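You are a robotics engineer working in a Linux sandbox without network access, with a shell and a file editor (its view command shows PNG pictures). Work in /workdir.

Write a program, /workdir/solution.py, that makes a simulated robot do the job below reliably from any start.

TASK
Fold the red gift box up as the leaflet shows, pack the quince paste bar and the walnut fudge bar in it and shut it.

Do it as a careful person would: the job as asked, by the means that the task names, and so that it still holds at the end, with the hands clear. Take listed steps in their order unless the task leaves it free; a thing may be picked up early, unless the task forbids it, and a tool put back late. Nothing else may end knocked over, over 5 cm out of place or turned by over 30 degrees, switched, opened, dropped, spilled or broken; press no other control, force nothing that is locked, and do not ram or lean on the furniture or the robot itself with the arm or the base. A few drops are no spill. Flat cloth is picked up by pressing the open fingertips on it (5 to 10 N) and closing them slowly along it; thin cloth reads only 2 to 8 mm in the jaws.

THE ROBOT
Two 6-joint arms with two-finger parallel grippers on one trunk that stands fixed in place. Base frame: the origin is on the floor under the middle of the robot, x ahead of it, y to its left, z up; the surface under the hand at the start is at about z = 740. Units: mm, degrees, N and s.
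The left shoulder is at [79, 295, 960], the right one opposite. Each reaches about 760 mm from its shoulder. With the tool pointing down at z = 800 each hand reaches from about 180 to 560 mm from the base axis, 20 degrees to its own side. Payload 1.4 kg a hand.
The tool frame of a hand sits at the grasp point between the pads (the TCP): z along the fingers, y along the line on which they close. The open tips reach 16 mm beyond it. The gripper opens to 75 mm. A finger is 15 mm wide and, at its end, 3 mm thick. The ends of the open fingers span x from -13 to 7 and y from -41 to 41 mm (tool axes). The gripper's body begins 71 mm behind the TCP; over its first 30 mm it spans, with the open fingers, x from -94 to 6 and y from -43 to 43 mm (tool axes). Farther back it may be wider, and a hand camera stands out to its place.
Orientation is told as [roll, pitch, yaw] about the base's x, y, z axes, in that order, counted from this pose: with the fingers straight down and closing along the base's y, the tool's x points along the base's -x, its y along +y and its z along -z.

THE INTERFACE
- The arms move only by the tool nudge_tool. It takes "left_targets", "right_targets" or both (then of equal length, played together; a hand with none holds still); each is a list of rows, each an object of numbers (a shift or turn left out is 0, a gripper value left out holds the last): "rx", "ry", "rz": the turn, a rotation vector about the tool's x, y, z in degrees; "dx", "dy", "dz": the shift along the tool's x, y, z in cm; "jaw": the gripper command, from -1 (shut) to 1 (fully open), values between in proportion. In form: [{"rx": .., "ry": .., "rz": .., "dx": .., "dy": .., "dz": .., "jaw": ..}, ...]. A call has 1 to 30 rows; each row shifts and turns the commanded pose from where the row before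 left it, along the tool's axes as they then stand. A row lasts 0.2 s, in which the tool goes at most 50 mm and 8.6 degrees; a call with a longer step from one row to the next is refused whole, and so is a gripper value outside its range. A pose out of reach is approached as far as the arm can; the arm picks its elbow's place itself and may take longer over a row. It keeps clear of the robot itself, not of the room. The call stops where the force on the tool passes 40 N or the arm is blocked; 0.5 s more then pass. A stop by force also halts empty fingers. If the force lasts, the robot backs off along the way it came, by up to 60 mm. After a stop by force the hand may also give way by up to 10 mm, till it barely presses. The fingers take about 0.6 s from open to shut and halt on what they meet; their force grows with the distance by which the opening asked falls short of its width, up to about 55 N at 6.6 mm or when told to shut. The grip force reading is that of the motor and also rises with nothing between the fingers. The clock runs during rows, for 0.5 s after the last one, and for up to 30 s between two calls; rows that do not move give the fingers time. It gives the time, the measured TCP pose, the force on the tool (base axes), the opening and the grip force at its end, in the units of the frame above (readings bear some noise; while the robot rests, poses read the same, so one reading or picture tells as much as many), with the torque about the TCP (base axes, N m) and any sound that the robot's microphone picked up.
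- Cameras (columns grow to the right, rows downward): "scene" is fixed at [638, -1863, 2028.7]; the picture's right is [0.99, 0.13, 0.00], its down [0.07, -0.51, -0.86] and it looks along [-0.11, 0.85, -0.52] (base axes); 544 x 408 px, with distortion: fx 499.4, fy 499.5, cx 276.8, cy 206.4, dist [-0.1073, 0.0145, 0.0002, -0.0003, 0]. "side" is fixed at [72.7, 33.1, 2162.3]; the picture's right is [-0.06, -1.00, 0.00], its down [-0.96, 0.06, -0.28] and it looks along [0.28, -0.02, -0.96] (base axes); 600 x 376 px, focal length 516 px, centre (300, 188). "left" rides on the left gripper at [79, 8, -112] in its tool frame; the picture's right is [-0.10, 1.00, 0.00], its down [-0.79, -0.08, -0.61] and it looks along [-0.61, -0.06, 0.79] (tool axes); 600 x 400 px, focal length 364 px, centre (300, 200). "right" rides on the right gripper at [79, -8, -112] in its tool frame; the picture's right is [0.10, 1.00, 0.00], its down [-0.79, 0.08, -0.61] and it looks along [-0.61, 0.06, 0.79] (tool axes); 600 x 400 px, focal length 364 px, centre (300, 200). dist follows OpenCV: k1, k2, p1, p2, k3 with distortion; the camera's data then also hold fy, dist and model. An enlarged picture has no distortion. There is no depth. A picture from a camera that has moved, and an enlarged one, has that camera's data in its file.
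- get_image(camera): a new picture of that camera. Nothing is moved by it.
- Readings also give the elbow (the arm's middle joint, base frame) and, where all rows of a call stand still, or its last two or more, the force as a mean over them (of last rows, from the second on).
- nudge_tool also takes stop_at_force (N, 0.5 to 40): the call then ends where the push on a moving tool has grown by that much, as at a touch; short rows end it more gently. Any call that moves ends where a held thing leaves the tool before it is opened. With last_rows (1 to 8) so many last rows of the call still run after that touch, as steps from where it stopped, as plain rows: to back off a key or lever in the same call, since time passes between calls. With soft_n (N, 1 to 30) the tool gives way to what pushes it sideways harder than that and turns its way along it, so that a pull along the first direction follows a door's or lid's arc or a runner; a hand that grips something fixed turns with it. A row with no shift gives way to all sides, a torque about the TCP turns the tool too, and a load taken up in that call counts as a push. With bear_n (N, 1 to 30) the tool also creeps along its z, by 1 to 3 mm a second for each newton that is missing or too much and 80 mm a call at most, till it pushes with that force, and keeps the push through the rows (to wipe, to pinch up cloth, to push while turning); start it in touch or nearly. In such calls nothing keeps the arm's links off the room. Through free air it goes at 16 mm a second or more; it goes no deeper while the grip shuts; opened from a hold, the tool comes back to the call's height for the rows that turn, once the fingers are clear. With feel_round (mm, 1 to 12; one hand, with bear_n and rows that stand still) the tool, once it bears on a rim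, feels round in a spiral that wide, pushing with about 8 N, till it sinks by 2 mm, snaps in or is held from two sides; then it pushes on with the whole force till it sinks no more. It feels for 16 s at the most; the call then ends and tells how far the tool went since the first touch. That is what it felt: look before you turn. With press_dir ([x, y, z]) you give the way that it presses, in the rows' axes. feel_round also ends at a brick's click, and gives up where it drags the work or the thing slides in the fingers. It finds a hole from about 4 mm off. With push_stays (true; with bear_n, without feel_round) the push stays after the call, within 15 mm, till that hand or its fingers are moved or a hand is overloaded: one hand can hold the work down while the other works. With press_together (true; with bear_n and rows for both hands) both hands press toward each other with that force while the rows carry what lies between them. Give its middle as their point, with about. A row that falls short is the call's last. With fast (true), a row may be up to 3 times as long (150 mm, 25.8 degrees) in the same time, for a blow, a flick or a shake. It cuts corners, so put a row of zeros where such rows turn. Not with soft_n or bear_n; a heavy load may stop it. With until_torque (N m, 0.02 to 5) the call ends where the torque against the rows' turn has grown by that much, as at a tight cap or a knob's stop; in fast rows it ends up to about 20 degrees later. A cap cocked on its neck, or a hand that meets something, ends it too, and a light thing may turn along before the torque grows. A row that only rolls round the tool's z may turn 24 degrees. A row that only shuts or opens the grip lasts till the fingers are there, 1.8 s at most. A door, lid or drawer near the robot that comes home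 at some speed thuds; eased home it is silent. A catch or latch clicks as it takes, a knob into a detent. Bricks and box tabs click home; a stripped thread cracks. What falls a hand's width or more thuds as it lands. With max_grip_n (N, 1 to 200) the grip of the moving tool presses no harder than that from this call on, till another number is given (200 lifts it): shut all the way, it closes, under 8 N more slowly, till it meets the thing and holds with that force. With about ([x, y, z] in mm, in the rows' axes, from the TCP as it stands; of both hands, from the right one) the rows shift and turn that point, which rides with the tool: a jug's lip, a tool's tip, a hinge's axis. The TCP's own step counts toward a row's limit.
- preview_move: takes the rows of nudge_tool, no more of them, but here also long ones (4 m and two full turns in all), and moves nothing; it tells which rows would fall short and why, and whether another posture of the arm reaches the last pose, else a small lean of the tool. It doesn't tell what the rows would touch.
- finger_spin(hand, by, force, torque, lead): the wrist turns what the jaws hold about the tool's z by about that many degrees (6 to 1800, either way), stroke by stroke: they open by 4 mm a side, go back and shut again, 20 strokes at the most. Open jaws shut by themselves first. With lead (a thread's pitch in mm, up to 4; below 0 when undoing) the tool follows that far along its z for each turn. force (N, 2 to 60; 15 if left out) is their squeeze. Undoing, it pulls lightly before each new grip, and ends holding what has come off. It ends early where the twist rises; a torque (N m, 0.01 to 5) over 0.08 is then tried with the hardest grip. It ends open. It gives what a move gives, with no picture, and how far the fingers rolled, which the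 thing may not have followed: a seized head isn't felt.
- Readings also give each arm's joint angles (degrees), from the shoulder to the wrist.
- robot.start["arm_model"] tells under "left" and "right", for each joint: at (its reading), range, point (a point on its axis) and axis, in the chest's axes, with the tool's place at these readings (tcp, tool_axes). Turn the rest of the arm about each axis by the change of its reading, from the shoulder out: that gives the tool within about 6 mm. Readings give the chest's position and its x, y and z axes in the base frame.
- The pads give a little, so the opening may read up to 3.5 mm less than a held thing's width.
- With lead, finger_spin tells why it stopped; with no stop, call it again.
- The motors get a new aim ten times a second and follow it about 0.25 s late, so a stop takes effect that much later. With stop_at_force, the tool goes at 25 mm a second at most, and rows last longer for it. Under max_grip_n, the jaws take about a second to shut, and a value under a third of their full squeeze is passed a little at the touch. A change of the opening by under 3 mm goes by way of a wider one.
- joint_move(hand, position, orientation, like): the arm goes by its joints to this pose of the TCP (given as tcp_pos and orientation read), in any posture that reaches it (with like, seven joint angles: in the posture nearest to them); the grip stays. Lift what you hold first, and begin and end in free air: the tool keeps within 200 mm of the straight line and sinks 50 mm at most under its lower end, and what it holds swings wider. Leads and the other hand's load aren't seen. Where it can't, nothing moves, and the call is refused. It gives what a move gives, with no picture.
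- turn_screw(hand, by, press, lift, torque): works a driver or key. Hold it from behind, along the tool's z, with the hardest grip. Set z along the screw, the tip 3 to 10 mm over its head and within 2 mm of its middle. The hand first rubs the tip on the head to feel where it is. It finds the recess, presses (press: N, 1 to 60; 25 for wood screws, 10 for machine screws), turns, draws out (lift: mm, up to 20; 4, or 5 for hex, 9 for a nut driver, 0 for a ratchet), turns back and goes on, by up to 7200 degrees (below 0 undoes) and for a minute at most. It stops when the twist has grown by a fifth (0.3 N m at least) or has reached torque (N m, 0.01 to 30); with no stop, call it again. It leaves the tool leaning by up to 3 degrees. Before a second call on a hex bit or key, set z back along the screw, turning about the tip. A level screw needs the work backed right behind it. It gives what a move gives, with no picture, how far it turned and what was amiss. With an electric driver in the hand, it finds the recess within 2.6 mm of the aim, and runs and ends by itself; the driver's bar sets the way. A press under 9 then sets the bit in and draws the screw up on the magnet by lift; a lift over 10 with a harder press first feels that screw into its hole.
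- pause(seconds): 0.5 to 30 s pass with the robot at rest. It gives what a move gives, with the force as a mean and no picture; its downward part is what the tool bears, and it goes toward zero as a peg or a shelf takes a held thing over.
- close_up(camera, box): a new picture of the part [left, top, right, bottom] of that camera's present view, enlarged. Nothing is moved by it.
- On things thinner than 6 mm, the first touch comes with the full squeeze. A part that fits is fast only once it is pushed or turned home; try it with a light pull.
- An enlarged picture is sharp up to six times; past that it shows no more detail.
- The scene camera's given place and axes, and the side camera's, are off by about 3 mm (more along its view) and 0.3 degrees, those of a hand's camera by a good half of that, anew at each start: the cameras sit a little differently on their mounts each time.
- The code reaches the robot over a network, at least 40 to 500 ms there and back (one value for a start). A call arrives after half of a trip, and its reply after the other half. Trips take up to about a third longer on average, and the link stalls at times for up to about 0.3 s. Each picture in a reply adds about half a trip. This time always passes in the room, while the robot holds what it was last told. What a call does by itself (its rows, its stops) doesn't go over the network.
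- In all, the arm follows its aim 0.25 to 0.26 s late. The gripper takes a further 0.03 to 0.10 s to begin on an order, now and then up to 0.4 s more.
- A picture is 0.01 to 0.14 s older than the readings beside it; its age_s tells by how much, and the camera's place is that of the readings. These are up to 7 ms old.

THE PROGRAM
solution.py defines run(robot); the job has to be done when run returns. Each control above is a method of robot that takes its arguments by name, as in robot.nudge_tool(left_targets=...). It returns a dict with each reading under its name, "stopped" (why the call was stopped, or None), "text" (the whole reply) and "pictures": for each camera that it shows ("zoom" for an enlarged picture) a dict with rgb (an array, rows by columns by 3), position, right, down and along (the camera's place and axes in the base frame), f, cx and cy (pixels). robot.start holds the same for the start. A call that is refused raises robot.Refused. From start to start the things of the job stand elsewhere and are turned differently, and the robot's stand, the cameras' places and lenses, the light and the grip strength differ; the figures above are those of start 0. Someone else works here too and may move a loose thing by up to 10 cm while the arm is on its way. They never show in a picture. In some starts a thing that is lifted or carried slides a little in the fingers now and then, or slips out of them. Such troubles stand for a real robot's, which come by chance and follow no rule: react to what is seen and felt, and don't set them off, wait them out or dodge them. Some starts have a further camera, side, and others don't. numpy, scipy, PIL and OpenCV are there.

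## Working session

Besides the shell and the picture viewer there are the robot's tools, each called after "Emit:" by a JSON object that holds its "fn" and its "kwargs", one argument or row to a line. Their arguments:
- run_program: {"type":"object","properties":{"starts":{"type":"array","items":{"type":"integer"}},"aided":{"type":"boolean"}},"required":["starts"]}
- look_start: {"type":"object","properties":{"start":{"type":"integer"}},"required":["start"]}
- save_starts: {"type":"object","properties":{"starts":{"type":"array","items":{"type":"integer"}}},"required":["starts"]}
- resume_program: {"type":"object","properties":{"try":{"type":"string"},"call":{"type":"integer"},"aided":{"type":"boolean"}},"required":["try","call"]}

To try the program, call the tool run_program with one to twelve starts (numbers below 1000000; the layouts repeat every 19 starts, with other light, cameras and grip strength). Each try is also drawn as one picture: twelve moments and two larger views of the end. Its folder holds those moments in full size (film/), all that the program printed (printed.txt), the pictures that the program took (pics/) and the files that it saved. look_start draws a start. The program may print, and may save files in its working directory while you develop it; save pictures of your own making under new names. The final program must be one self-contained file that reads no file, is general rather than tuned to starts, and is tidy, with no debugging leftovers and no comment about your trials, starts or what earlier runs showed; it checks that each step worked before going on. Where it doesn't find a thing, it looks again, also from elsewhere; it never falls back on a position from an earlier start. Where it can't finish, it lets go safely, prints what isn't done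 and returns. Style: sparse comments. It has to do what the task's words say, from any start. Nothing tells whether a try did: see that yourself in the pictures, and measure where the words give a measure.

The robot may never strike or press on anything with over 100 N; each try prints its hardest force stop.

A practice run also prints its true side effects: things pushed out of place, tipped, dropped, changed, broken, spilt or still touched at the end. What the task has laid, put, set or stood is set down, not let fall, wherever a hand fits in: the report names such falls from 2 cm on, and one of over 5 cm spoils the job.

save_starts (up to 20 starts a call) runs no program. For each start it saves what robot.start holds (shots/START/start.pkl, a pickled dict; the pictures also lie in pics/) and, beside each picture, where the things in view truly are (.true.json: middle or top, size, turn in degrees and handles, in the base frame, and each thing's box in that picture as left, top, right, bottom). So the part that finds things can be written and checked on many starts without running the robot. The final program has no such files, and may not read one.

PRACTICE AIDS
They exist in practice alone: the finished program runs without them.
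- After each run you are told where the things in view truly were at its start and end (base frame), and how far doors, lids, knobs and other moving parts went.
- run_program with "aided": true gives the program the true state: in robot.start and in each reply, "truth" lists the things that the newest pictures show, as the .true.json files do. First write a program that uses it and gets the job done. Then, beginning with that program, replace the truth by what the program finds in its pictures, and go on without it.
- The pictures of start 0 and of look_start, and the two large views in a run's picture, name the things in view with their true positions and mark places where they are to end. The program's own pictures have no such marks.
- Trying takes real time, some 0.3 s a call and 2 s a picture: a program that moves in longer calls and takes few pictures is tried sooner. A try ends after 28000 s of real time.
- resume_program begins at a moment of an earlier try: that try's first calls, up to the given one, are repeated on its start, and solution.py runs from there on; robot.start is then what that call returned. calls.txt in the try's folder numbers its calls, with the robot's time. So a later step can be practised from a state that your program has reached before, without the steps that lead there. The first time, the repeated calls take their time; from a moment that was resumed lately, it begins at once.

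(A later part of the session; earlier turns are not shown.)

```bash
cd /workdir && ls -la dev && wc -l dev/{log,kin,boxm,vis,arm,plan,job,job2,job3,exp}.py && cat mk.sh && cat dev/boxm.py dev/vis.py
```

```text
total 7092
drwxr-xr-x 3 agent agent    4096 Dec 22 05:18 .
drwxr-xr-x 7 agent agent    4096 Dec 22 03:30 ..
-rw-r--r-- 1 agent agent   17801 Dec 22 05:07 arm.py
-rw-r--r-- 1 agent agent    9954 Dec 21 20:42 arm_old.py
-rw-r--r-- 1 agent agent   14998 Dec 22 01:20 arm_v2.py
-rw-r--r-- 1 agent agent    3678 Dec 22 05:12 boxm.py
-rw-r--r-- 1 agent agent  258446 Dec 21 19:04 cal4.pkl
-rw-r--r-- 1 agent agent    4202 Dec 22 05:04 dry.py
-rw-r--r-- 1 agent agent    1698 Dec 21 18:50 e1.py
-rw-r--r-- 1 agent agent    1000 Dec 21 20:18 e10.py
-rw-r--r-- 1 agent agent    1762 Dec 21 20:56 e11.py
-rw-r--r-- 1 agent agent    1058 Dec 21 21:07 e12.py
-rw-r--r-- 1 agent agent    1732 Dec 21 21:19 e13.py
-rw-r--r-- 1 agent agent    1114 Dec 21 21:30 e14.py
-rw-r--r-- 1 agent agent    1333 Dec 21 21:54 e15.py
-rw-r--r-- 1 agent agent    1356 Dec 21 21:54 e15a.py
-rw-r--r-- 1 agent agent      91 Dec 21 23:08 e16.py
-rw-r--r-- 1 agent agent     109 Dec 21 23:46 e17.py
-rw-r--r-- 1 agent agent    1841 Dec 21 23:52 e18.py
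-rw-r--r-- 1 agent agent     165 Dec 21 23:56 e19.py
-rw-r--r-- 1 agent agent    2850 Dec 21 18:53 e2.py
-rw-r--r-- 1 agent agent     110 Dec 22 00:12 e20.py
-rw-r--r-- 1 agent agent     223 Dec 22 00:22 e21.py
-rw-r--r-- 1 agent agent      79 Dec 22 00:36 e22.py
-rw-r--r-- 1 agent agent     611 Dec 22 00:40 e23.py
-rw-r--r-- 1 agent agent     304 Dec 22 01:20 e24.py
-rw-r--r-- 1 agent agent     291 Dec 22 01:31 e25.py
-rw-r--r-- 1 agent agent     451 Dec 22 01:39 e26.py
-rw-r--r-- 1 agent agent     192 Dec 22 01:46 e27.py
-rw-r--r-- 1 agent agent      89 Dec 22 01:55 e28.py
-rw-r--r-- 1 agent agent     537 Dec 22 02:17 e29.py
-rw-r--r-- 1 agent agent    1407 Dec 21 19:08 e3.py
-rw-r--r-- 1 agent agent      35 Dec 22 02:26 e30.py
-rw-r--r-- 1 agent agent      36 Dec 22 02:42 e31.py
-rw-r--r-- 1 agent agent     609 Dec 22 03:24 e32.py
-rw-r--r-- 1 agent agent      51 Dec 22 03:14 e33.py
-rw-r--r-- 1 agent agent    1191 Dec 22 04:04 e34.py
-rw-r--r-- 1 agent agent    1416 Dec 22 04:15 e35.py
-rw-r--r-- 1 agent agent     143 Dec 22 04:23 e36.py
-rw-r--r-- 1 agent agent    2753 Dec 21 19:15 e4.py
-rw-r--r-- 1 agent agent    1152 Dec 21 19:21 e5.py
-rw-r--r-- 1 agent agent     669 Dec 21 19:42 e6.py
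-rw-r--r-- 1 agent agent    1300 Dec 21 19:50 e7.py
-rw-r--r-- 1 agent agent     935 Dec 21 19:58 e8.py
-rw-r--r-- 1 agent agent    1618 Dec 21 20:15 e9.py
-rw-r--r-- 1 agent agent    5942 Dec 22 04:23 exp.py
-rw-r--r-- 1 agent agent    3803 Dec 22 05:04 geo.py
-rw-r--r-- 1 agent agent   16632 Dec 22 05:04 job.py
-rw-r--r-- 1 agent agent    8983 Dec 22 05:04 job2.py
-rw-r--r-- 1 agent agent   10506 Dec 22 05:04 job3.py
-rw-r--r-- 1 agent agent    8790 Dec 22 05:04 job_old1.py
-rw-r--r-- 1 agent agent    2413 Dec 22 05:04 kin.py
-rw-r--r-- 1 agent agent     745 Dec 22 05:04 lib.py
-rw-r--r-- 1 agent agent     616 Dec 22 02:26 log.py
-rw-r--r-- 1 agent agent    2196 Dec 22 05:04 plan.py
-rw-r--r-- 1 agent agent 6458528 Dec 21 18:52 rect.npy
-rw-r--r-- 1 agent agent    1068 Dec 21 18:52 rect.py
-rw-r--r-- 1 agent agent    3985 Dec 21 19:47 s10.pkl
-rw-r--r-- 1 agent agent   14965 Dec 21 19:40 s8.pkl
-rw-r--r-- 1 agent agent    1175 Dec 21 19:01 sheet.py
-rw-r--r-- 1 agent agent    1668 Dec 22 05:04 show.py
-rw-r--r-- 1 agent agent     328 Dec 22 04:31 sub.py
-rw-r--r-- 1 agent agent     658 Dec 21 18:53 t1.py
-rw-r--r-- 1 agent agent    1488 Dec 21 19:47 t10.py
-rw-r--r-- 1 agent agent     941 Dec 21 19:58 t11.py
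-rw-r--r-- 1 agent agent    1217 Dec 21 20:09 t12.py
-rw-r--r-- 1 agent agent     310 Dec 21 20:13 t13.py
-rw-r--r-- 1 agent agent     572 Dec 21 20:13 t14.py
-rw-r--r-- 1 agent agent     704 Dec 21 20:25 t15.py
-rw-r--r-- 1 agent agent    1365 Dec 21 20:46 t16.py
-rw-r--r-- 1 agent agent     730 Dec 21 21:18 t17.py
-rw-r--r-- 1 agent agent    1182 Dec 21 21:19 t18.py
-rw-r--r-- 1 agent agent    1521 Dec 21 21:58 t19.py
-rw-r--r-- 1 agent agent    1151 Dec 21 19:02 t2.py
-rw-r--r-- 1 agent agent     637 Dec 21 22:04 t20.py
-rw-r--r-- 1 agent agent    1373 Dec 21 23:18 t21.py
-rw-r--r-- 1 agent agent     633 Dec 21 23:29 t22.py
-rw-r--r-- 1 agent agent    1350 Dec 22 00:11 t23.py
-rw-r--r-- 1 agent agent    1467 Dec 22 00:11 t23b.py
-rw-r--r-- 1 agent agent    1756 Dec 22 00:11 t23c.py
-rw-r--r-- 1 agent agent     891 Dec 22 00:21 t24.py
-rw-r--r-- 1 agent agent     675 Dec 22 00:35 t25.py
-rw-r--r-- 1 agent agent     870 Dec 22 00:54 t26.py
-rw-r--r-- 1 agent agent     355 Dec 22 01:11 t27.py
-rw-r--r-- 1 agent agent    1080 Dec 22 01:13 t28.py
-rw-r--r-- 1 agent agent    1424 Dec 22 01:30 t29.py
-rw-r--r-- 1 agent agent     638 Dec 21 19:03 t3.py
-rw-r--r-- 1 agent agent     726 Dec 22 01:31 t30.py
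-rw-r--r-- 1 agent agent     513 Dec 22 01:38 t31.py
-rw-r--r-- 1 agent agent    3293 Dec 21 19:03 t4.py
-rw-r--r-- 1 agent agent     762 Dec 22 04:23 t40.py
-rw-r--r-- 1 agent agent    1126 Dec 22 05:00 t41.py
-rw-r--r-- 1 agent agent     907 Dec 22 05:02 t42.py
-rw-r--r-- 1 agent agent     639 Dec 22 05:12 t43.py
-rw-r--r-- 1 agent agent     669 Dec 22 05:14 t44.py
-rw-r--r-- 1 agent agent    1232 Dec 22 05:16 t45.py
-rw-r--r-- 1 agent agent     558 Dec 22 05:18 t46.py
-rw-r--r-- 1 agent agent    1848 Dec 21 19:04 t5.py
-rw-r--r-- 1 agent agent    1267 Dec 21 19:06 t6.py
-rw-r--r-- 1 agent agent     518 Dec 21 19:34 t7.py
-rw-r--r-- 1 agent agent     827 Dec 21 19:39 t8.py
-rw-r--r-- 1 agent agent     620 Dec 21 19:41 t9.py
drwxr-xr-x 2 agent agent    4096 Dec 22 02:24 v1
-rw-r--r-- 1 agent agent   11448 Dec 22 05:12 vis.py
-rw-r--r-- 1 agent agent    6733 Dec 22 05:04 vis_old.py
-rw-r--r-- 1 agent agent     873 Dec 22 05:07 vs.py
-rw-r--r-- 1 agent agent    1334 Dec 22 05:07 vt.py
   13 dev/log.py
   83 dev/kin.py
   83 dev/boxm.py
  237 dev/vis.py
  379 dev/arm.py
   45 dev/plan.py
  316 dev/job.py
  165 dev/job2.py
  198 dev/job3.py
  103 dev/exp.py
 1622 total
# mk.sh eN START [RUN MARK]
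python3 - "$@" <<'P'
import sys,glob,base64,zlib,pickle
a=sys.argv[1:]; st=''
if len(a)>2:
    f=glob.glob(f'runs/{int(a[2]):03d}_start{a[1]}/mark_{a[3]}.pkl')[0]; b=open(f,'rb').read(); st=base64.b64encode(zlib.compress(b)).decode(); print('resume',f.split('/')[1],'call',pickle.loads(b)['n'])
open('solution.py','w').write(f'STATE={st!r}\n'+''.join(open(f'dev/{n}.py').read() for n in ('log','kin','boxm','vis','arm','plan','job','job2','job3','exp',a[0])))
P
python3 dev/dry.py $2 2>&1 | uniq | tail -${TAIL:-30}


# The blank, in its own frame: u to the right, v towards the lid, w up from the table.
TABLE = 740.0
CARD = 2.6


def mirrored(half):
    return half + [(-u, v) for u, v in half[::-1]]


def blank_panels():
    """name: (parent, point on the crease, direction of the crease, outline)"""
    ear = [(84.9, 57.2), (131.6, 57.4), (135.3, 61.2), (135.3, 101.5), (110.3, 115.5), (84.9, 117.3)]
    wing = [(76.6, 122.5), (87.6, 124), (99.3, 129.5), (111, 138.8), (122.6, 151.8), (133.6, 167.1),
            (133.6, 198.1), (76.6, 217.9)]
    panels = {
        'base': (None, (0, 0), (1, 0), mirrored([(88.3, -54.1), (88.3, 54.1)])),
        'front': ('base', (0, -54.1), (-1, 0), mirrored(
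            [(4, -109), (9.3, -112.8), (11, -119.2), (86, -119.2), (86, -54.1)])),
        'back': ('base', (0, 54.1), (1, 0), mirrored([(86, 54.1), (86, 120)])),
        'lid': ('back', (0, 118.8), (1, 0), mirrored([(77.8, 118.8), (77.8, 225.1)])),
        'tuck': ('lid', (0, 223.9), (1, 0), mirrored(
            [(72.8, 223.9), (72.8, 261), (71.1, 269.6), (66.2, 276.9), (58.9, 281.8), (50.3, 283.5)])),
    }
    for s, n in ((1, 'R'), (-1, 'L')):
        for name, parent, at, outline in (
                ('fear', 'front', 84.9, [(u, -v) for u, v in ear[::-1]]),
                ('bear', 'back', 84.9, ear),
                ('wing', 'lid', 76.6, wing),
                ('outer', 'base', 88.3, [(88.3, -54.3), (99, -55.5), (154.6, -55.5), (154.6, 55.5), (99, 55.5), (88.3, 54.3)]),
                ('top', 'outer' + n, 153.4, [(153.4, -51.5), (160, -51.5), (160, 51.5), (153.4, 51.5)]),
                ('inner', 'top' + n, 160.0, [(160, -51.5), (223.7, -48.3), (223.7, 48.3), (160, 51.5)])):
            panels[name + n] = (parent, (s * at, 0), (0, -s), [(s * u, v) for u, v in outline[::s]])
    return panels


PANELS = blank_panels()
CREASES = list(PANELS)[1:]


def panel_poses(folds):
    """Turn and shift of each panel from the flat blank, for fold angles in degrees."""
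    poses = {}
    for name, (parent, at, axis, _) in PANELS.items():
        R, t = poses[parent] if parent else (np.eye(3), np.zeros(3))
        angle = folds.get(name, 0)
        if angle:
            c, E = vec(*at, CARD / 2), turn((*axis, 0), angle)
            R, t = R @ E, t + R @ (c - E @ c)
        poses[name] = R, t
    return poses


def blank_chart():
    """The number of the panel at each square millimetre of the flat blank."""
    chart = np.full((600, 600), -1)
    for i, panel in enumerate(PANELS.values()):
        chart[cv2.fillPoly(np.zeros(chart.shape, np.uint8), [np.int32(np.round(panel[3])) + 300], 1) > 0] = i
    return chart


def panel_at(points):
    u, v = np.moveaxis(np.clip(points[..., :2] + 300.5, 0, 599).astype(int), -1, 0)
    return CHART[v, u]


def rim_samples(step=4.0):
    """Points round each panel at half the card's thickness: the point, the outward normal, the panel, whether it is a cut."""
    names, rows = list(PANELS), []
    for i, (name, (parent, _, _, outline)) in enumerate(PANELS.items()):
        for a, b in zip(outline, outline[1:] + outline[:1]):
            a, b = vec(*a, CARD / 2), vec(*b, CARD / 2)
            count, out = int(round(np.linalg.norm(b - a) / step)), np.cross(unit(b - a), (0, 0, 1))
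            for p in (a + (b - a) * (k + 0.5) / count for k in range(count)):
                j = panel_at(p + 2 * out)
                rows.append((p, out, i, j < 0 or (names[j] != parent and PANELS[names[j]][0] != name)))
    return map(np.array, zip(*rows))


CHART = blank_chart()
RIM, RIM_OUT, RIM_PANEL, RIM_CUT = rim_samples()
CORNERS = [np.array([(u, v, w) for u, v in panel[3] for w in (0, CARD)]) for panel in PANELS.values()]


class Box:
    """Where a thing lies on the table and, for the box, how far each crease is folded."""

    def __init__(self, x, y, yaw, **folds):
        self.state = dict(x=x, y=y, yaw=yaw, **folds)
        self.R, self.t = turn((0, 0, 1), yaw), vec(x, y, TABLE)

    def __getitem__(self, name):
        return self.state.get(name, 0.0)

    def but(self, **changes):
        return Box(**{**self.state, **changes})

    def at(self, u, v, w=0.0):
        return self.R @ vec(u, v, w) + self.t

    def local(self, p):
        return (p - self.t) @ self.R

    @cached_property
    def panels(self):
        return {name: (self.R @ R, self.R @ t + self.t) for name, (R, t) in panel_poses(self.state).items()}

    @cached_property
    def stacked(self):
        return tuple(map(np.array, zip(*self.panels.values())))

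    def on_rim(self, points, which=slice(None)):
        """Takes points beside the rim's samples from the flat blank into the base frame."""
        R, t = (a[RIM_PANEL[which]] for a in self.stacked)
        return np.einsum('nij,nj->ni', R, points) + t


class View:
    """A picture without distortion and its camera's pose."""

    def __init__(self, picture):
        self.f, self.c = picture['f'], vec(picture['cx'], picture['cy'])
        self.rgb = picture['rgb']
        if 'dist' in picture:
            K = np.array([[self.f, 0, self.c[0] - 0.5], [0, picture['fy'], self.c[1] - 0.5], [0, 0, 1]])
            self.rgb = cv2.undistort(self.rgb, K, np.array(picture['dist'], float))
        self.p = vec(*picture['position'])
        self.R = Rotation.from_matrix(np.c_[picture['right'], picture['down'], picture['along']]).as_matrix()
        self.smooth = cv2.GaussianBlur(self.rgb.astype(np.float32), (0, 0), 0.8)
        r, g, b = np.moveaxis(self.smooth, 2, 0)
        self.excess = r - np.maximum(g, b)
        self.red = self.excess / (r + 15)
        self.kraft = cv2.morphologyEx((g - b) / (r + 20), cv2.MORPH_TOPHAT, np.ones((7, 7)))
        self.slope = np.gradient(np.log(r + 15))[::-1]
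        self.cover([])

    def cover(self, solids):
        """Marks where these convex solids hide the table."""
        solids = [solid for solid in solids if ((solid - self.p) @ self.R[:, 2]).min() > 15]
        self.hidden = cv2.dilate(self.outline(solids), np.ones((9, 9)))
        self.evidence = np.where(self.red > 0.42, 1, self.hidden - np.float32(1)).astype(np.float32)

    def project(self, X, shift=None):
        p, R = self.p, self.R
        if shift is not None:
            p, R = p + shift[:3], expm(np.radians(shift[3:])) @ R
        d = (X - p) @ R
        return self.f * d[..., :2] / np.maximum(d[..., 2:], 5.0) + self.c

    def sample(self, image, x, outside=np.nan):
        return map_coordinates(image, [x[..., 1] - 0.5, x[..., 0] - 0.5], order=1, cval=outside)

    def outline(self, solids, shift=None):
        mask = np.zeros(self.red.shape, np.uint8)
        for solid in solids:
            corners = np.int32(np.clip(self.project(solid, shift) - 0.5, -2e4, 2e4) * 8)
            cv2.fillConvexPoly(mask, cv2.convexHull(corners), 1, shift=3)
        return mask

    def silhouette(self, box, shift=None):
        return self.outline([corners @ R.T + t for corners, R, t in zip(CORNERS, *box.stacked)], shift)

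    def rims(self, box, shift):
        """The rim's samples in sight: their numbers, pixels and outward normals, and whether a cut shows its brown core there."""
        P, (R, t) = box.on_rim(RIM), box.stacked
        eye = (self.p - t)[:, None] @ R
        ray = (P - t[:, None]) @ R - eye
        s = (CARD / 2 - eye[..., 2]) / (ray[..., 2] + 1e-9)
        behind = (panel_at(eye + s[..., None] * ray) == np.arange(len(R))[:, None]) & (s > 0) & (s < 0.99)
        x = self.project(P, shift)
        i = np.flatnonzero(~behind.any(0) & (self.sample(self.hidden, x, 1) == 0))
        out, ahead = (box.on_rim(RIM[i] + d, i) for d in (RIM_OUT[i], np.cross(RIM_OUT[i], (0, 0, 1))))
        n = (self.project(ahead, shift) - x[i])[:, ::-1] * (-1, 1)
        n *= (np.sign(((self.project(out, shift) - x[i]) * n).sum(1)) / (np.linalg.norm(n, axis=1) + 1e-9))[:, None]
        facing = ((out - P[i]) * (self.p - P[i])).sum(1) / np.linalg.norm(self.p - P[i], axis=1)
        return i, x[i], n, RIM_CUT[i] & (facing > 0.4)

    def agreement(self, box, shift, edges):
        """How well the box covers the red, and, if asked, how well its rims lie on edges; in square pixels."""
        score = float((self.evidence * self.silhouette(box, shift)).sum())
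        if edges:
            _, x, n, core = self.rims(box, shift)
            line = x + vec(-2, 0, 2)[:, None, None] * n
            step = np.abs(sum(self.sample(slope, line, 0) * across for slope, across in zip(self.slope, n.T))).max(0)
            ridge = self.sample(self.kraft, line[:, core], 0).max(0)
            score += 10 * (np.minimum(step / 0.06, 1) - 0.4).sum() + 25 * (np.minimum(ridge / 0.09, 1) - 0.5).sum()
        return score

    def matches(self, box, shift, reach):
        """Pairs rim points with the nearest brown ridge or, on the outline, the nearest end of the red.

        Returns their numbers, points, normals and partners, and how many were sought."""
        i, x, n, core = self.rims(box, shift)
        up = self.project(box.on_rim(RIM[i] + vec(0, 0, CARD / 2), i), shift) - x
        face = np.sign((up * n).sum(1))[:, None]
        mask = self.silhouette(box, shift)
        border = np.all([self.sample(mask, x + face * up + d * n, 1) == 0 for d in (2.5, 5)], 0)
        core &= reach < 10
        steps = np.arange(-reach - 4, reach + 4.01, 0.5)
        line = x[:, None] + steps[:, None] * n[:, None]
        red, kraft, hidden = (self.sample(image, line, outside) for image, outside in ((self.red, np.nan), (self.kraft, 0), (self.hidden, 1)))
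        ends = (red[:, 7:-8] > 0.42) & (red[:, 8:-7] <= 0.42) & (red[:, 15:] < 0.33) & (hidden[:, 15:] == 0)
        ridges = (kraft[:, 7:-8] > 0.05) & (kraft[:, 7:-8] >= kraft[:, 6:-9]) & (kraft[:, 7:-8] > kraft[:, 8:-7])
        core &= ridges.any(1) | ~border
        hits = np.where(core[:, None], ridges, ends & border[:, None])
        j = np.flatnonzero(hits.any(1))
        k = np.where(hits[j], np.abs(steps[7:-8]), 1e9).argmin(1) + 7
        window = steps[k, None] + np.arange(-2, 3.1, 0.5)
        fall = np.maximum(-np.diff(self.sample(self.excess, x[j, None] + window[..., None] * n[j, None], 0)), 1e-6) ** 2
        offset = np.where(core[j], steps[k], (fall * (window[:, 1:] - 0.25)).sum(1) / fall.sum(1))
        P = RIM[i] + face * ~core[:, None] * vec(0, 0, CARD / 2)
        return i[j], P[j], n[j], x[j] + offset[:, None] * n[j], (core | border).sum()


class Fit:
    """The box as some views show it, and the small shifts of their cameras."""

    def __init__(self, views, box):
        self.views, self.box, self.shifts = views, box, np.zeros((len(views), 6))
        self.close, self.share = 0, 0.0

    def score(self, box, edges=True):
        return sum(view.agreement(box, shift, edges) for view, shift in zip(self.views, self.shifts))

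    def climb(self, step):
        """Slides and turns the box till it covers the red best."""
        best = self.score(self.box, False)
        while step > 2:
            box = self.box
            tries = [box.but(**{name: box[name] + s * step * k}) for name, k in (('x', 1), ('y', 1), ('yaw', 0.5)) for s in (1, -1)]
            scores = [self.score(box, False) for box in tries]
            if max(scores) > best:
                best, self.box = max(scores), tries[np.argmax(scores)]
            else:
                step /= 2
        return best

    def scan(self, name, angles):
        """Takes the crease's best angle; it has to be clearly better to be far from the present one."""
        now = self.box[name]
        self.box = max((self.box.but(**{name: angle}) for angle in [now, *angles]),
                       key=lambda box: self.score(box) - min(120, 6 * abs(box[name] - now)))

    def refine(self, free, slack, reaches):
        """Fits the `free` values (name: spread) and each camera's pose (spread `slack`) to the edges."""
        start, names = self.box, list(free)
        spread = np.r_[list(free.values()), np.repeat(np.array(slack * len(self.views), float), 3)]
        x = np.r_[np.zeros(len(names)), self.shifts.ravel()] / spread

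        def unpack(x):
            x = x * spread
            return start.but(**{n: start[n] + d for n, d in zip(names, x)}), x[len(names):].reshape(-1, 6)

        def errors(x):
            box, shifts = unpack(x)
            return np.concatenate([((view.project(box.on_rim(P, i), shift) - to) * n).sum(1)
                                   for view, shift, (i, P, n, to, _) in zip(self.views, shifts, found)])
        for reach in reaches:
            found = [view.matches(self.box, shift, reach) for view, shift in zip(self.views, self.shifts)]
            for _ in range(3):
                e = errors(x)
                J = np.array([errors(x + d) - e for d in np.eye(len(x)) * 1e-4]).T * 1e4
                w = 0.3 / (max(reach / 5, 0.7) ** 2 + e ** 2)
                x = x - np.linalg.solve(J.T @ (J * w[:, None]) + np.eye(len(x)), J.T @ (w * e) + x)
            self.box, self.shifts = unpack(x)
        self.close = (np.abs(errors(x)) < 1.5).sum()
        self.share = self.close / max(sum(match[-1] for match in found), 60)


SIDE_STATES = (0, 0, 0), (43, 5, 5), (51, 54, 59), (90, 52, 63), (90, 80, 100)


def follow_box(views, box, names):
    """Finds the box near its expected state; the named creases may have any angle."""
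    starts = [box]
    for n in 'LR':
        if 'inner' + n in names:
            starts = [box.but(**dict(zip(('outer' + n, 'top' + n, 'inner' + n), state))) for state in SIDE_STATES]
    fits = [Fit(views, start) for start in starts]
    place = {'x': 20, 'y': 20, 'yaw': 10}
    for fit in fits:
        fit.climb(24)
        fit.refine(place, (1.5, 0.3), (8, 5))
    fit = max(fits, key=lambda fit: fit.score(fit.box))
    for offset in 0, 2:
        for name in names:
            if 'inner' not in name:
                fit.scan(name, np.arange(-20, 125, 4) + offset)
        fit.refine({**place, **{name: 6 if name in names else 1.5 for name in CREASES}}, (1.5, 0.3), (8, 5, 3))
        if fit.share > 0.8:
            break
    return fit


GRID = 4.0


def table_grid(w=0.0):
    x, y = np.meshgrid(np.arange(0, 1100, GRID), np.arange(-800, 800, GRID))
    return np.dstack([x, y, np.full_like(x, TABLE + w)])


def search_blank(views):
    """The flat blank's rough place, by template, and the share of it that shows red."""
    grid = table_grid(CARD)
    seen = [view.sample(view.evidence, view.project(grid), 0) for view in views]
    score = np.float32(np.max(seen, 0) + 0.3 * np.minimum(np.min(seen, 0), 0) * (np.max(seen, 0) <= 0))
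    best = 0.0, None
    for yaw in range(-180, 180, 5):
        shape = np.zeros((161, 161), np.float32)
        for panel in PANELS.values():
            outline = np.array(panel[3]) @ turn((0, 0, 1), yaw)[:2, :2].T
            cv2.fillPoly(shape, [np.int32(np.round(outline / GRID + 80))], 1)
        kernel = 2 * shape - cv2.dilate(shape, np.ones((9, 9)))
        _, top, _, (i, j) = cv2.minMaxLoc(cv2.filter2D(score, -1, kernel, borderType=cv2.BORDER_CONSTANT))
        top /= np.abs(kernel).sum()
        if top > best[0]:
            best = top, Box(*grid[j, i, :2], yaw)
    return best[1], best[0]
```

```bash
cd /workdir && cat dev/kin.py dev/arm.py
```

```text
import re
from contextlib import suppress
from copy import copy
from functools import cached_property
from itertools import product

import numpy as np
import cv2
from scipy.ndimage import map_coordinates
from scipy.optimize import least_squares
from scipy.spatial.transform import Rotation

DOWN = np.diag([-1.0, 1.0, -1.0])
REAL = [0, 1, 3, 4, 5, 6]


def vec(*a):
    return np.array(a, float)


def unit(v):
    v = np.asarray(v, float)
    return v / np.linalg.norm(v)


def expm(w):
    return cv2.Rodrigues(np.asarray(w, float))[0]


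def logm(R):
    return Rotation.from_matrix(R).as_rotvec()


def turn(axis, deg):
    return expm(unit(axis) * np.radians(deg))


def from_rpy(rpy):
    return Rotation.from_euler('xyz', rpy, degrees=True).as_matrix() @ DOWN


def to_rpy(R):
    return Rotation.from_matrix(R @ DOWN).as_euler('xyz', degrees=True)


class Chain:
    """Kinematics of one arm in the base frame; joint angles in radians."""

    def __init__(self, model, chest):
        self.q0 = np.radians(np.array(model['at'])[REAL])
        self.lo, self.hi = np.radians(np.array(model['range'])[REAL]).T
        self.points = np.array(model['point'])[REAL] + chest
        self.axes = [unit(a) for a in np.array(model['axis'])[REAL]]
        self.tcp = np.array(model['tcp']) + chest
        self.tool = Rotation.from_matrix(np.array(model['tool_axes']).T).as_matrix()

    def fk(self, q):
        R, t = np.eye(3), np.zeros(3)
        axes, points = [], []
        for a, c, d in zip(self.axes, self.points, q - self.q0):
            axes.append(R @ a)
            points.append(R @ c + t)
            E = expm(a * d)
            R, t = R @ E, t + R @ (c - E @ c)
        p = R @ self.tcp + t
        axes, points = np.array(axes), np.array(points)
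        J = np.hstack([np.cross(axes, p - points), axes]).T
        return p, R @ self.tool, J, points

    def ik(self, p, R, q, clip=True):
        q = np.array(q, float)
        w = vec(1, 1, 1, 200, 200, 200)
        for _ in range(40):
            p1, R1, J, _ = self.fk(q)
            e = np.r_[p - p1, logm(R @ R1.T)] * w
            if np.linalg.norm(e) < 0.01:
                break
            J = J * w[:, None]
            dq = np.linalg.solve(J.T @ J + 25 * np.eye(6), J.T @ e)
            q += dq * min(1, 0.5 / np.abs(dq).max())
            if clip:
                q = np.clip(q, self.lo, self.hi)
        return q, np.linalg.norm(e)


PLAY = np.radians([0.2, 0.0, 0.0, 0.12, 0.18, 0.18])
LAG = vec(0.1, 0.1, 0.1, 0.6, 0.6, 0.6)
STIFF = vec(80, 80, 80, 40, 10, 10) * 1000
TIP = vec(0, 0, 16)
UP = vec(0, 0, 1)
MIDDLE = vec(400, 0, TABLE)
HAND = np.array([(x, y, -82, 12) for x in (-83, -44, -5) for y in (-32, 0, 32)]
                + [(-44.5, 0, z, 31) for z in (-105, -135, -170)]
                + [(79, 0, -112, 20), (40, 0, -118, 9), (5, 0, -124, 9)], float)


FINGER = np.array([(x, y, z) for z, back, thick in ((16.5, -7, 3), (-25, -40, 18), (-52, -90, 32), (-75, -94, 32))
                   for x in (7, back) for y in (0, thick)], float)
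BODY = np.array(list(product((-94, 12), (-60, 60), (-64, -110))), float)
BALL = np.array([unit(d) for d in product((-1, 0, 1), repeat=3) if any(d)])


class Failed(Exception):
    pass


class Step:
    """A pose of a hand, told by a working point on it (`tip`, tool axes), and the force to exert there."""

    def __init__(self, at, R, push=(0, 0, 0), jaw=None, tip=TIP, speed=None):
        self.at, self.R, self.push, self.jaw, self.tip, self.speed = at, R, vec(*push), jaw, vec(*tip), speed
        self.p = at - R @ self.tip

    def but(self, shift=(0, 0, 0), **changes):
        same = dict(at=self.at + shift, R=self.R, push=self.push, jaw=self.jaw, tip=self.tip, speed=self.speed)
        return Step(**{**same, **changes})


def hand(camera, pitch=0.0, roll=0.0):
    """Fingers down with the camera at that azimuth; the body then leans to the tool's y (roll) and x (pitch)."""
    return turn((0, 0, 1), camera - 180) @ DOWN @ turn((1, 0, 0), roll) @ turn((0, 1, 0), -pitch)


class Frame:
    """Axes that lie in the box's plane. They may be mirrored, so that one routine serves both sides."""

    def __init__(self, box, first=(1, 0), second=(0, 1), origin=(0, 0)):
        self.R, self.t = box.R @ np.c_[(*first, 0), (*second, 0), UP], box.at(*origin)
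        self.flip = vec(1, round(np.linalg.det(self.R)), 1)

    def moved(self, origin, axis=(0, 0, 1), angle=0.0):
        new = copy(self)
        new.R, new.t = self.R @ turn(axis, angle), self.at(*origin)
        return new

    def at(self, *xyz):
        return self.R @ vec(*xyz) + self.t

    def local(self, p):
        return (p - self.t) @ self.R

    def __call__(self, at, R, push=(0, 0, 0), jaw=None, tip=TIP, speed=None):
        return Step(self.at(*at), self.R @ R * self.flip, self.R @ vec(*push), jaw, self.flip * tip, speed)

    def under(self, x, radius, angle, R, inward=0.0, normal=0.0, **more):
        """A step on the outside of a panel that is raised by `angle` about the first axis."""
        c, s = np.cos(np.radians(angle)), np.sin(np.radians(angle))
        out, n = vec(0, -c, s), vec(0, s, c)
        return self(vec(x, 0, CARD / 2) + radius * out - CARD / 2 * n, R, normal * n - inward * out, **more)


class Arm:
    """One arm: its calibration, and the command that leads it through the joints' friction."""

    def __init__(self, name, start):
        self.name, self.sign = name, 1 if name == 'left' else -1
        self.chain = Chain(start['arm_model'][name], vec(*start['chest position']))
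        self.cal = np.zeros(18)
        self.band = np.radians([0.25, 1.15, 1.1, 1.2, 0.9, 0.8])
        self.jaw = 1.0
        self.read(start)
        self.sent = p, R = self.chain.fk(self.q)[:2]
        self.rest_at(self.q)
        view = View(start['pictures'][name])
        self.mount = R.T @ (view.p - p), R.T @ view.R

    def rest_at(self, q):
        self.aim, self.want, self.side, self.trim = q, q, np.zeros(6), np.zeros(6)
        self.push, self.tip = np.zeros(3), TIP

    def read(self, reply):
        n = self.name
        q = np.radians(np.array(reply[n + '_joint angles'])[REAL])
        self.q = self.chain.ik(vec(*reply[n + '_tcp_pos']), from_rpy(reply[n + '_orientation']), q, False)[0]
        self.force = vec(*reply[n + '_wrist_force'])
        self.width = reply[n + '_width']

    def true(self, q, side=0.0, cal=None):
        cal = self.cal if cal is None else cal
        p, R = self.chain.fk(q + np.radians(cal[:6]) - PLAY * side)[:2]
        E = expm(np.radians(cal[9:12]))
        return E @ (p - MIDDLE) + MIDDLE + cal[6:9], E @ R

    def pose(self):
        return self.true(self.q, self.side)

    def point(self):
        p, R = self.pose()
        return p + R @ self.tip

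    def step(self):
        """Where the arm is meant to be now."""
        p, R = self.true(self.aim)
        return Step(p + R @ self.tip, R, self.push, self.jaw, self.tip)

    def jacobian(self):
        _, R, J, _ = self.chain.fk(self.aim)
        return np.vstack([J[:3] + np.cross(J[3:].T, R @ self.tip).T, J[3:]])

    def camera(self, q, side=0.0, cal=None):
        cal = self.cal if cal is None else cal
        p, R = self.true(q, side, cal)
        return p + R @ (self.mount[0] + cal[12:15]), R @ self.mount[1] @ expm(np.radians(cal[15:]))

    def parked(self):
        return Step(vec(330, 320 * self.sign, 980), hand(180, 25))

    def peer(self, at, distance, azimuth, pitch):
        """The pose from which the camera sees `at` between the open fingers."""
        R = hand(azimuth, pitch)
        ray = R @ self.mount[1] @ unit((0, -0.16, 1))
        return Step(at - distance * ray - R @ self.mount[0], R, jaw=1, tip=(0, 0, 0))

    def eye_on(self, at, distance):
        """The same with a straight wrist, from the side of the shoulder."""
        x, y, _ = self.chain.points[0] - at
        return self.peer(at, distance, np.degrees(np.arctan2(y, x)), np.clip((self.distance(at) - 400) / 9, -8, 30))

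    def joints(self, p, R, near):
        E, off = expm(np.radians(self.cal[9:12])), np.radians(self.cal[:6])
        q = self.chain.ik(E.T @ (p - MIDDLE - self.cal[6:9]) + MIDDLE, E.T @ R, near + off, False)
        return q[0] - off, q[1]

    def solve(self, p, R):
        """Joints for a true pose, elbow up, whatever the present posture."""
        q = self.joints(p, R, np.radians([25, 30, 95, 45, 90, 0]))[0]
        q[5] = (q[5] + np.pi) % (2 * np.pi) - np.pi
        return self.joints(p, R, q)

    def distance(self, p):
        return np.linalg.norm((p - self.chain.points[0])[:2])

    def easy(self, p):
        """The orientation with a straight wrist at p, leaning outward only as far as the reach demands."""
        x, y, _ = self.chain.points[0] - p
        return hand(np.degrees(np.arctan2(y, x)), np.clip((self.distance(p) - 450) * 0.27, 0, 35))

    def balls(self, q):
        """Spheres (x, y, z, radius) round the hand without its fingertips, its camera and the forearm."""
        p, R = self.true(q)
        points = self.chain.fk(q)[3]
        points = points + (p + R @ vec(-44.5, 0, -131) - points[5])
        out = [np.c_[p + HAND[:, :3] @ R.T, HAND[:, 3]], np.r_[points[4], 42], np.r_[points[3], 42]]
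        out += [np.r_[points[3] + (points[2] - points[3]) * s, 40] for s in (0.2, 0.4, 0.6, 0.8, 1)]
        return np.vstack(out)

    def solids(self):
        """The hand and the forearm as they stand now, in convex parts."""
        p, R = self.pose()
        parts = [(FINGER + (0, self.width / 2, 0)) * (1, s, 1) for s in (1, -1)] + [BODY]
        return [p + part @ R.T for part in parts] + [ball[:3] + (ball[3] + 5) * BALL for ball in self.balls(self.q)]

    def room(self, q):
        return np.degrees(np.minimum(q - self.chain.lo, self.chain.hi - q).min())

    def fits(self, q, margin=0):
        """Whether these joints keep within their limits, the elbow bent and the arm off the table and the robot's platform."""
        x, _, z, radius = self.balls(q).T
        to_trunk = np.hypot(np.maximum(x - 180, 0), np.maximum(np.abs(z - 865) - 40, 0))
        return self.room(q) >= 0 and q[2] > 0.45 and (z - radius).min() >= TABLE and (to_trunk - radius).min() >= margin

    def reach(self, step, near=None):
        """Joints for a step. Where they don't fit, the hand leans a little to or from the shoulder."""
        axis = np.cross(step.at - self.chain.points[0], UP)
        for lean in sorted(range(-8, 15, 2), key=abs):
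            R = turn(axis, lean) @ step.R
            p = step.at - R @ step.tip
            q, miss = self.solve(p, R) if near is None else self.joints(p, R, near)
            if miss < 1 and self.fits(q):
                if lean: lean_note(self, step, lean)
                return q
        raise Failed('the %s hand cannot reach %s' % (self.name, step.at.round()) + dbg(self, q, miss))

    def comfort(self, steps):
        """The least room, in degrees, that the joints keep to their limits at these steps."""
        return min(self.room(q) - 10 * miss - 90 * (not self.fits(q)) for step in steps for q, miss in [self.solve(step.p, step.R)])

    def command(self, q):
        """The next command, which takes the joints to q and bends their springs for the wanted push."""
        lead, self.aim = LAG * (q - self.aim), q
        want = q + self.trim
        self.side, self.want = np.clip(self.side + (want - self.want) / np.radians(0.25), -1, 1), want
        bend = self.jacobian()[:3].T @ self.push / STIFF
        qc = np.clip(want + bend + (self.band + PLAY) * self.side + lead, self.chain.lo + 0.01, self.chain.hi - 0.01)
        return *self.chain.fk(qc)[:2], self.jaw

    def row(self, p, R, jaw):
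        p0, R0 = self.sent
        d, w = R0.T @ (p - p0), logm(R0.T @ R)
        k = min(1, 48 / max(np.linalg.norm(d), 1e-9), 0.147 / max(np.linalg.norm(w), 1e-9))
        self.sent = p0 + R0 @ d * k, R0 @ expm(w * k)
        values = np.r_[d * k / 10, np.degrees(w * k), jaw]
        return dict(zip(('dx', 'dy', 'dz', 'rx', 'ry', 'rz', 'jaw'), map(float, values)))


class Rig:
    def __init__(self, robot):
        self.robot = robot
        self.left, self.right = Arm('left', robot.start), Arm('right', robot.start)
        self.arms = self.left, self.right
        self.last, self.heard = robot.start, ''

    def take(self, reply):
        self.last = reply
        for arm in self.arms:
            arm.read(reply)
        return reply

    def jump(self, arm, p, R):
        q = arm.joints(p, R, arm.q)[0]
        p, R = arm.chain.fk(q)[:2]
        self.take(self.robot.joint_move(hand=arm.name, position=p.tolist(), orientation=to_rpy(R).tolist()))
        arm.sent = p, R
        arm.rest_at(q)

    def play(self, commands, **options):
        """Sends the commands. Card that gives way in the jaws stops a call, which is then taken up again."""
        while count := min(30, len(next(iter(commands.values())))):
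            rows = {arm.name + '_targets': [arm.row(*c) for c in track[:count]] for arm, track in commands.items()}
            reply = self.take(self.robot.nudge_tool(**rows, **options))
            self.heard += ' '.join(re.findall('heard:.*', reply['text']))
            why = reply['stopped'] or ''
            if 'left the tool' in why:
                done = int(re.search(r'row (\d+)', why)[1])
                left = len(next(iter(commands.values()))) - done
                commands = {arm: (commands[arm][done - 1:] if arm in commands else [(*arm.sent, arm.jaw)] * (left + 1))
                            for arm in self.arms}
                commands = {arm: track[:1] + track for arm, track in commands.items()}
                for arm in self.arms:
                    arm.sent = arm.chain.fk(arm.q)[:2]
            elif why or 'out of reach' in reply['text']:
                self.stand()
                raise Failed(why or re.search('.*out of reach.*', reply['text'])[0])
            else:
                commands = {arm: track[count:] for arm, track in commands.items()}

    def stand(self):
        for arm in self.arms:
            arm.sent = arm.chain.fk(arm.q)[:2]
            arm.rest_at(arm.q)

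    def move(self, paths, speed=120.0, rest=1, trimmed=False, **options):
        """Leads each arm through its list of steps; the lists are played together."""
        now, tracks = {arm: (arm.step(), arm.aim) for arm in paths}, {arm: [] for arm in paths}
        for goals in zip(*paths.values()):
            n, legs = 1, []
            for arm, goal in zip(paths, goals):
                here, pace = now[arm][0], goal.speed or speed
                start, twist = here.p + here.R @ goal.tip, logm(here.R.T @ goal.R)
                goal = goal.but(jaw=here.jaw) if goal.jaw is None else goal
                legs.append((arm, here, goal, start, twist))
                n = max(n, np.linalg.norm(goal.at - start) / (0.2 * pace), np.linalg.norm(goal.push - here.push) / 5,
                        np.degrees(np.linalg.norm(twist)) / min(6.5, 0.15 * pace), 1.5 * abs(goal.jaw - here.jaw))
            n = int(np.ceil(n - 0.05))
            for arm, here, goal, start, twist in legs:
                q = now[arm][1]
                for s in np.arange(1, n + 1) / n:
                    q = arm.reach(Step(start + (goal.at - start) * s, here.R @ expm(twist * s), tip=goal.tip), q)
                    jaw = here.jaw + (goal.jaw - here.jaw) * (s - 1 / n)
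                    tracks[arm].append((q, here.push + (goal.push - here.push) * s, jaw, goal.tip))
                now[arm] = goal, q
        rows = {arm: [] for arm in paths}
        for arm, track in tracks.items():
            last, q = now[arm]
            for q, arm.push, arm.jaw, arm.tip in track + [(q, last.push, last.jaw, last.tip)] * rest:
                arm.trim = arm.trim * (1 if trimmed else 0.7)
                rows[arm].append(arm.command(q))
        self.play(rows, **options)

    def settle(self, arms, within=1.0, tries=2, loose=None, gain=0.9):
        """Trims the commands until the working points are where they are meant to be, except along `loose`."""
        for _ in range(tries):
            rows = {}
            for arm in arms:
                goal = arm.step()
                e, w = goal.at - arm.point(), logm(goal.R @ arm.pose()[1].T)
                if loose is not None:
                    e = e - loose * (e @ loose)
                if np.linalg.norm(e) > within or np.linalg.norm(w) > 0.025 * within:
                    arm.trim = arm.trim + gain * np.linalg.solve(arm.jacobian(), np.r_[e, w])
                    rows[arm] = [arm.command(arm.aim) for _ in range(2)]
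            if not rows:
                break
            self.play(rows)

    def swing(self, goals, speed=250.0, rest=1):
        """Takes the arms through free air to these steps, straight in the joints' space."""
        ends = {arm: arm.reach(goal) for arm, goal in goals.items()}
        n = 1
        for arm, q in ends.items():
            poses = [arm.true(arm.aim + (q - arm.aim) * s) for s in np.linspace(0, 1, 11)]
            for a, b in zip(poses, poses[1:]):
                n = max(n, 10 * np.linalg.norm(b[0] - a[0]) / (0.18 * speed), 10 * np.degrees(np.linalg.norm(logm(a[1].T @ b[1]))) / 7.5)
            arm.push, arm.trim, arm.tip = np.zeros(3), np.zeros(6), goals[arm].tip
            if goals[arm].jaw is not None:
                arm.jaw = goals[arm].jaw
        steps = np.linspace(0, 1, int(np.ceil(n)) + 1)[1:].tolist() + [1] * rest
        self.play({arm: [arm.command(q0 + (q - q0) * s) for q0 in [arm.aim] for s in steps] for arm, q in ends.items()})

    def pause(self, seconds):
        self.take(self.robot.pause(seconds=seconds))

    def solids(self):
        return self.left.solids() + self.right.solids()

    def look(self, arm):
        view = View(self.robot.get_image(camera=arm.name)['pictures'][arm.name])
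        R = view.R @ arm.mount[1].T
        view.arm, view.side = arm, arm.side.copy()
        view.q = arm.chain.ik(view.p - R @ arm.mount[0], R, arm.q, False)[0]
        view.p, view.R = arm.camera(view.q, view.side)
        view.cover(self.solids())
        return view


CAL_SPREAD = vec(3, 3, 3, 4, 3, 3, 12, 12, 12, 1, 1, 1, 1.7, 1.7, 1.7, 0.2, 0.2, 0.2)


def sight(view, box):
    """The camera's pose in the flat blank's frame, from the blank's outline; None if it isn't seen well."""
    fit = Fit([view], box)
    fit.refine(dict(x=40, y=40, yaw=10), (25, 5), (40, 30, 20, 12, 8, 5, 3, 3))
    if fit.close >= 110 and fit.share > 0.7:
        return fit.box.local(view.p + fit.shifts[0, :3]), fit.box.R.T @ expm(np.radians(fit.shifts[0, 3:])) @ view.R


def calibrate(sights, box, spread=(30, 30, 3)):
    """Fits both arms' errors and the blank's place to the sights. Returns the blank and each sight's miss."""
    arms = list(dict.fromkeys(view.arm for view, _ in sights))

    def unpack(x):
        return (box.but(**{n: box[n] + d * s for n, d, s in zip(('x', 'y', 'yaw'), x, spread)}),
                dict(zip(arms, x[3:].reshape(-1, 18) * CAL_SPREAD)))

    def errors(x):
        model, cals = unpack(x)
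        out = []
        for view, (p, R) in sights:
            p1, R1 = view.arm.camera(view.q, view.side, cals[view.arm])
            p2, R2 = model.at(*p), model.R @ R
            out.append(np.r_[p1 - p2 + (R1 - R2)[:, 2] * 160, np.degrees(logm(R1 @ R2.T)) * 4])
        return np.r_[np.ravel(out), 0.7 * x]

    fit = least_squares(errors, np.zeros(3 + 18 * len(arms)))
    box, cals = unpack(fit.x)
    for arm in arms:
        arm.cal = cals[arm]
    return box, np.linalg.norm(fit.fun[:6 * len(sights)].reshape(-1, 6), axis=1)


SURVEY = [(65, 90, 35, 380), (15, 75, -70, 290), (50, 112, 70, 290), (55, 66, -60, 290), (15, 103, 0, 270), (52, 66, 45, 290)]


def survey_joints(arm, at, wrist, distance):
    """Joints with the given wrist angles that put `at` in the middle of the picture, the hand well off the table."""
    def miss(q):
        p, R = arm.camera(np.r_[q, np.radians(wrist)])
        return p + R[:, 2] * distance - at
    for distance in range(distance, 520, 15):
        q = np.r_[least_squares(miss, np.radians([25, 20, 100])).x, np.radians(wrist)]
        if arm.true(q)[0][2] > TABLE + 85 and arm.fits(q, 25):
            return q
```

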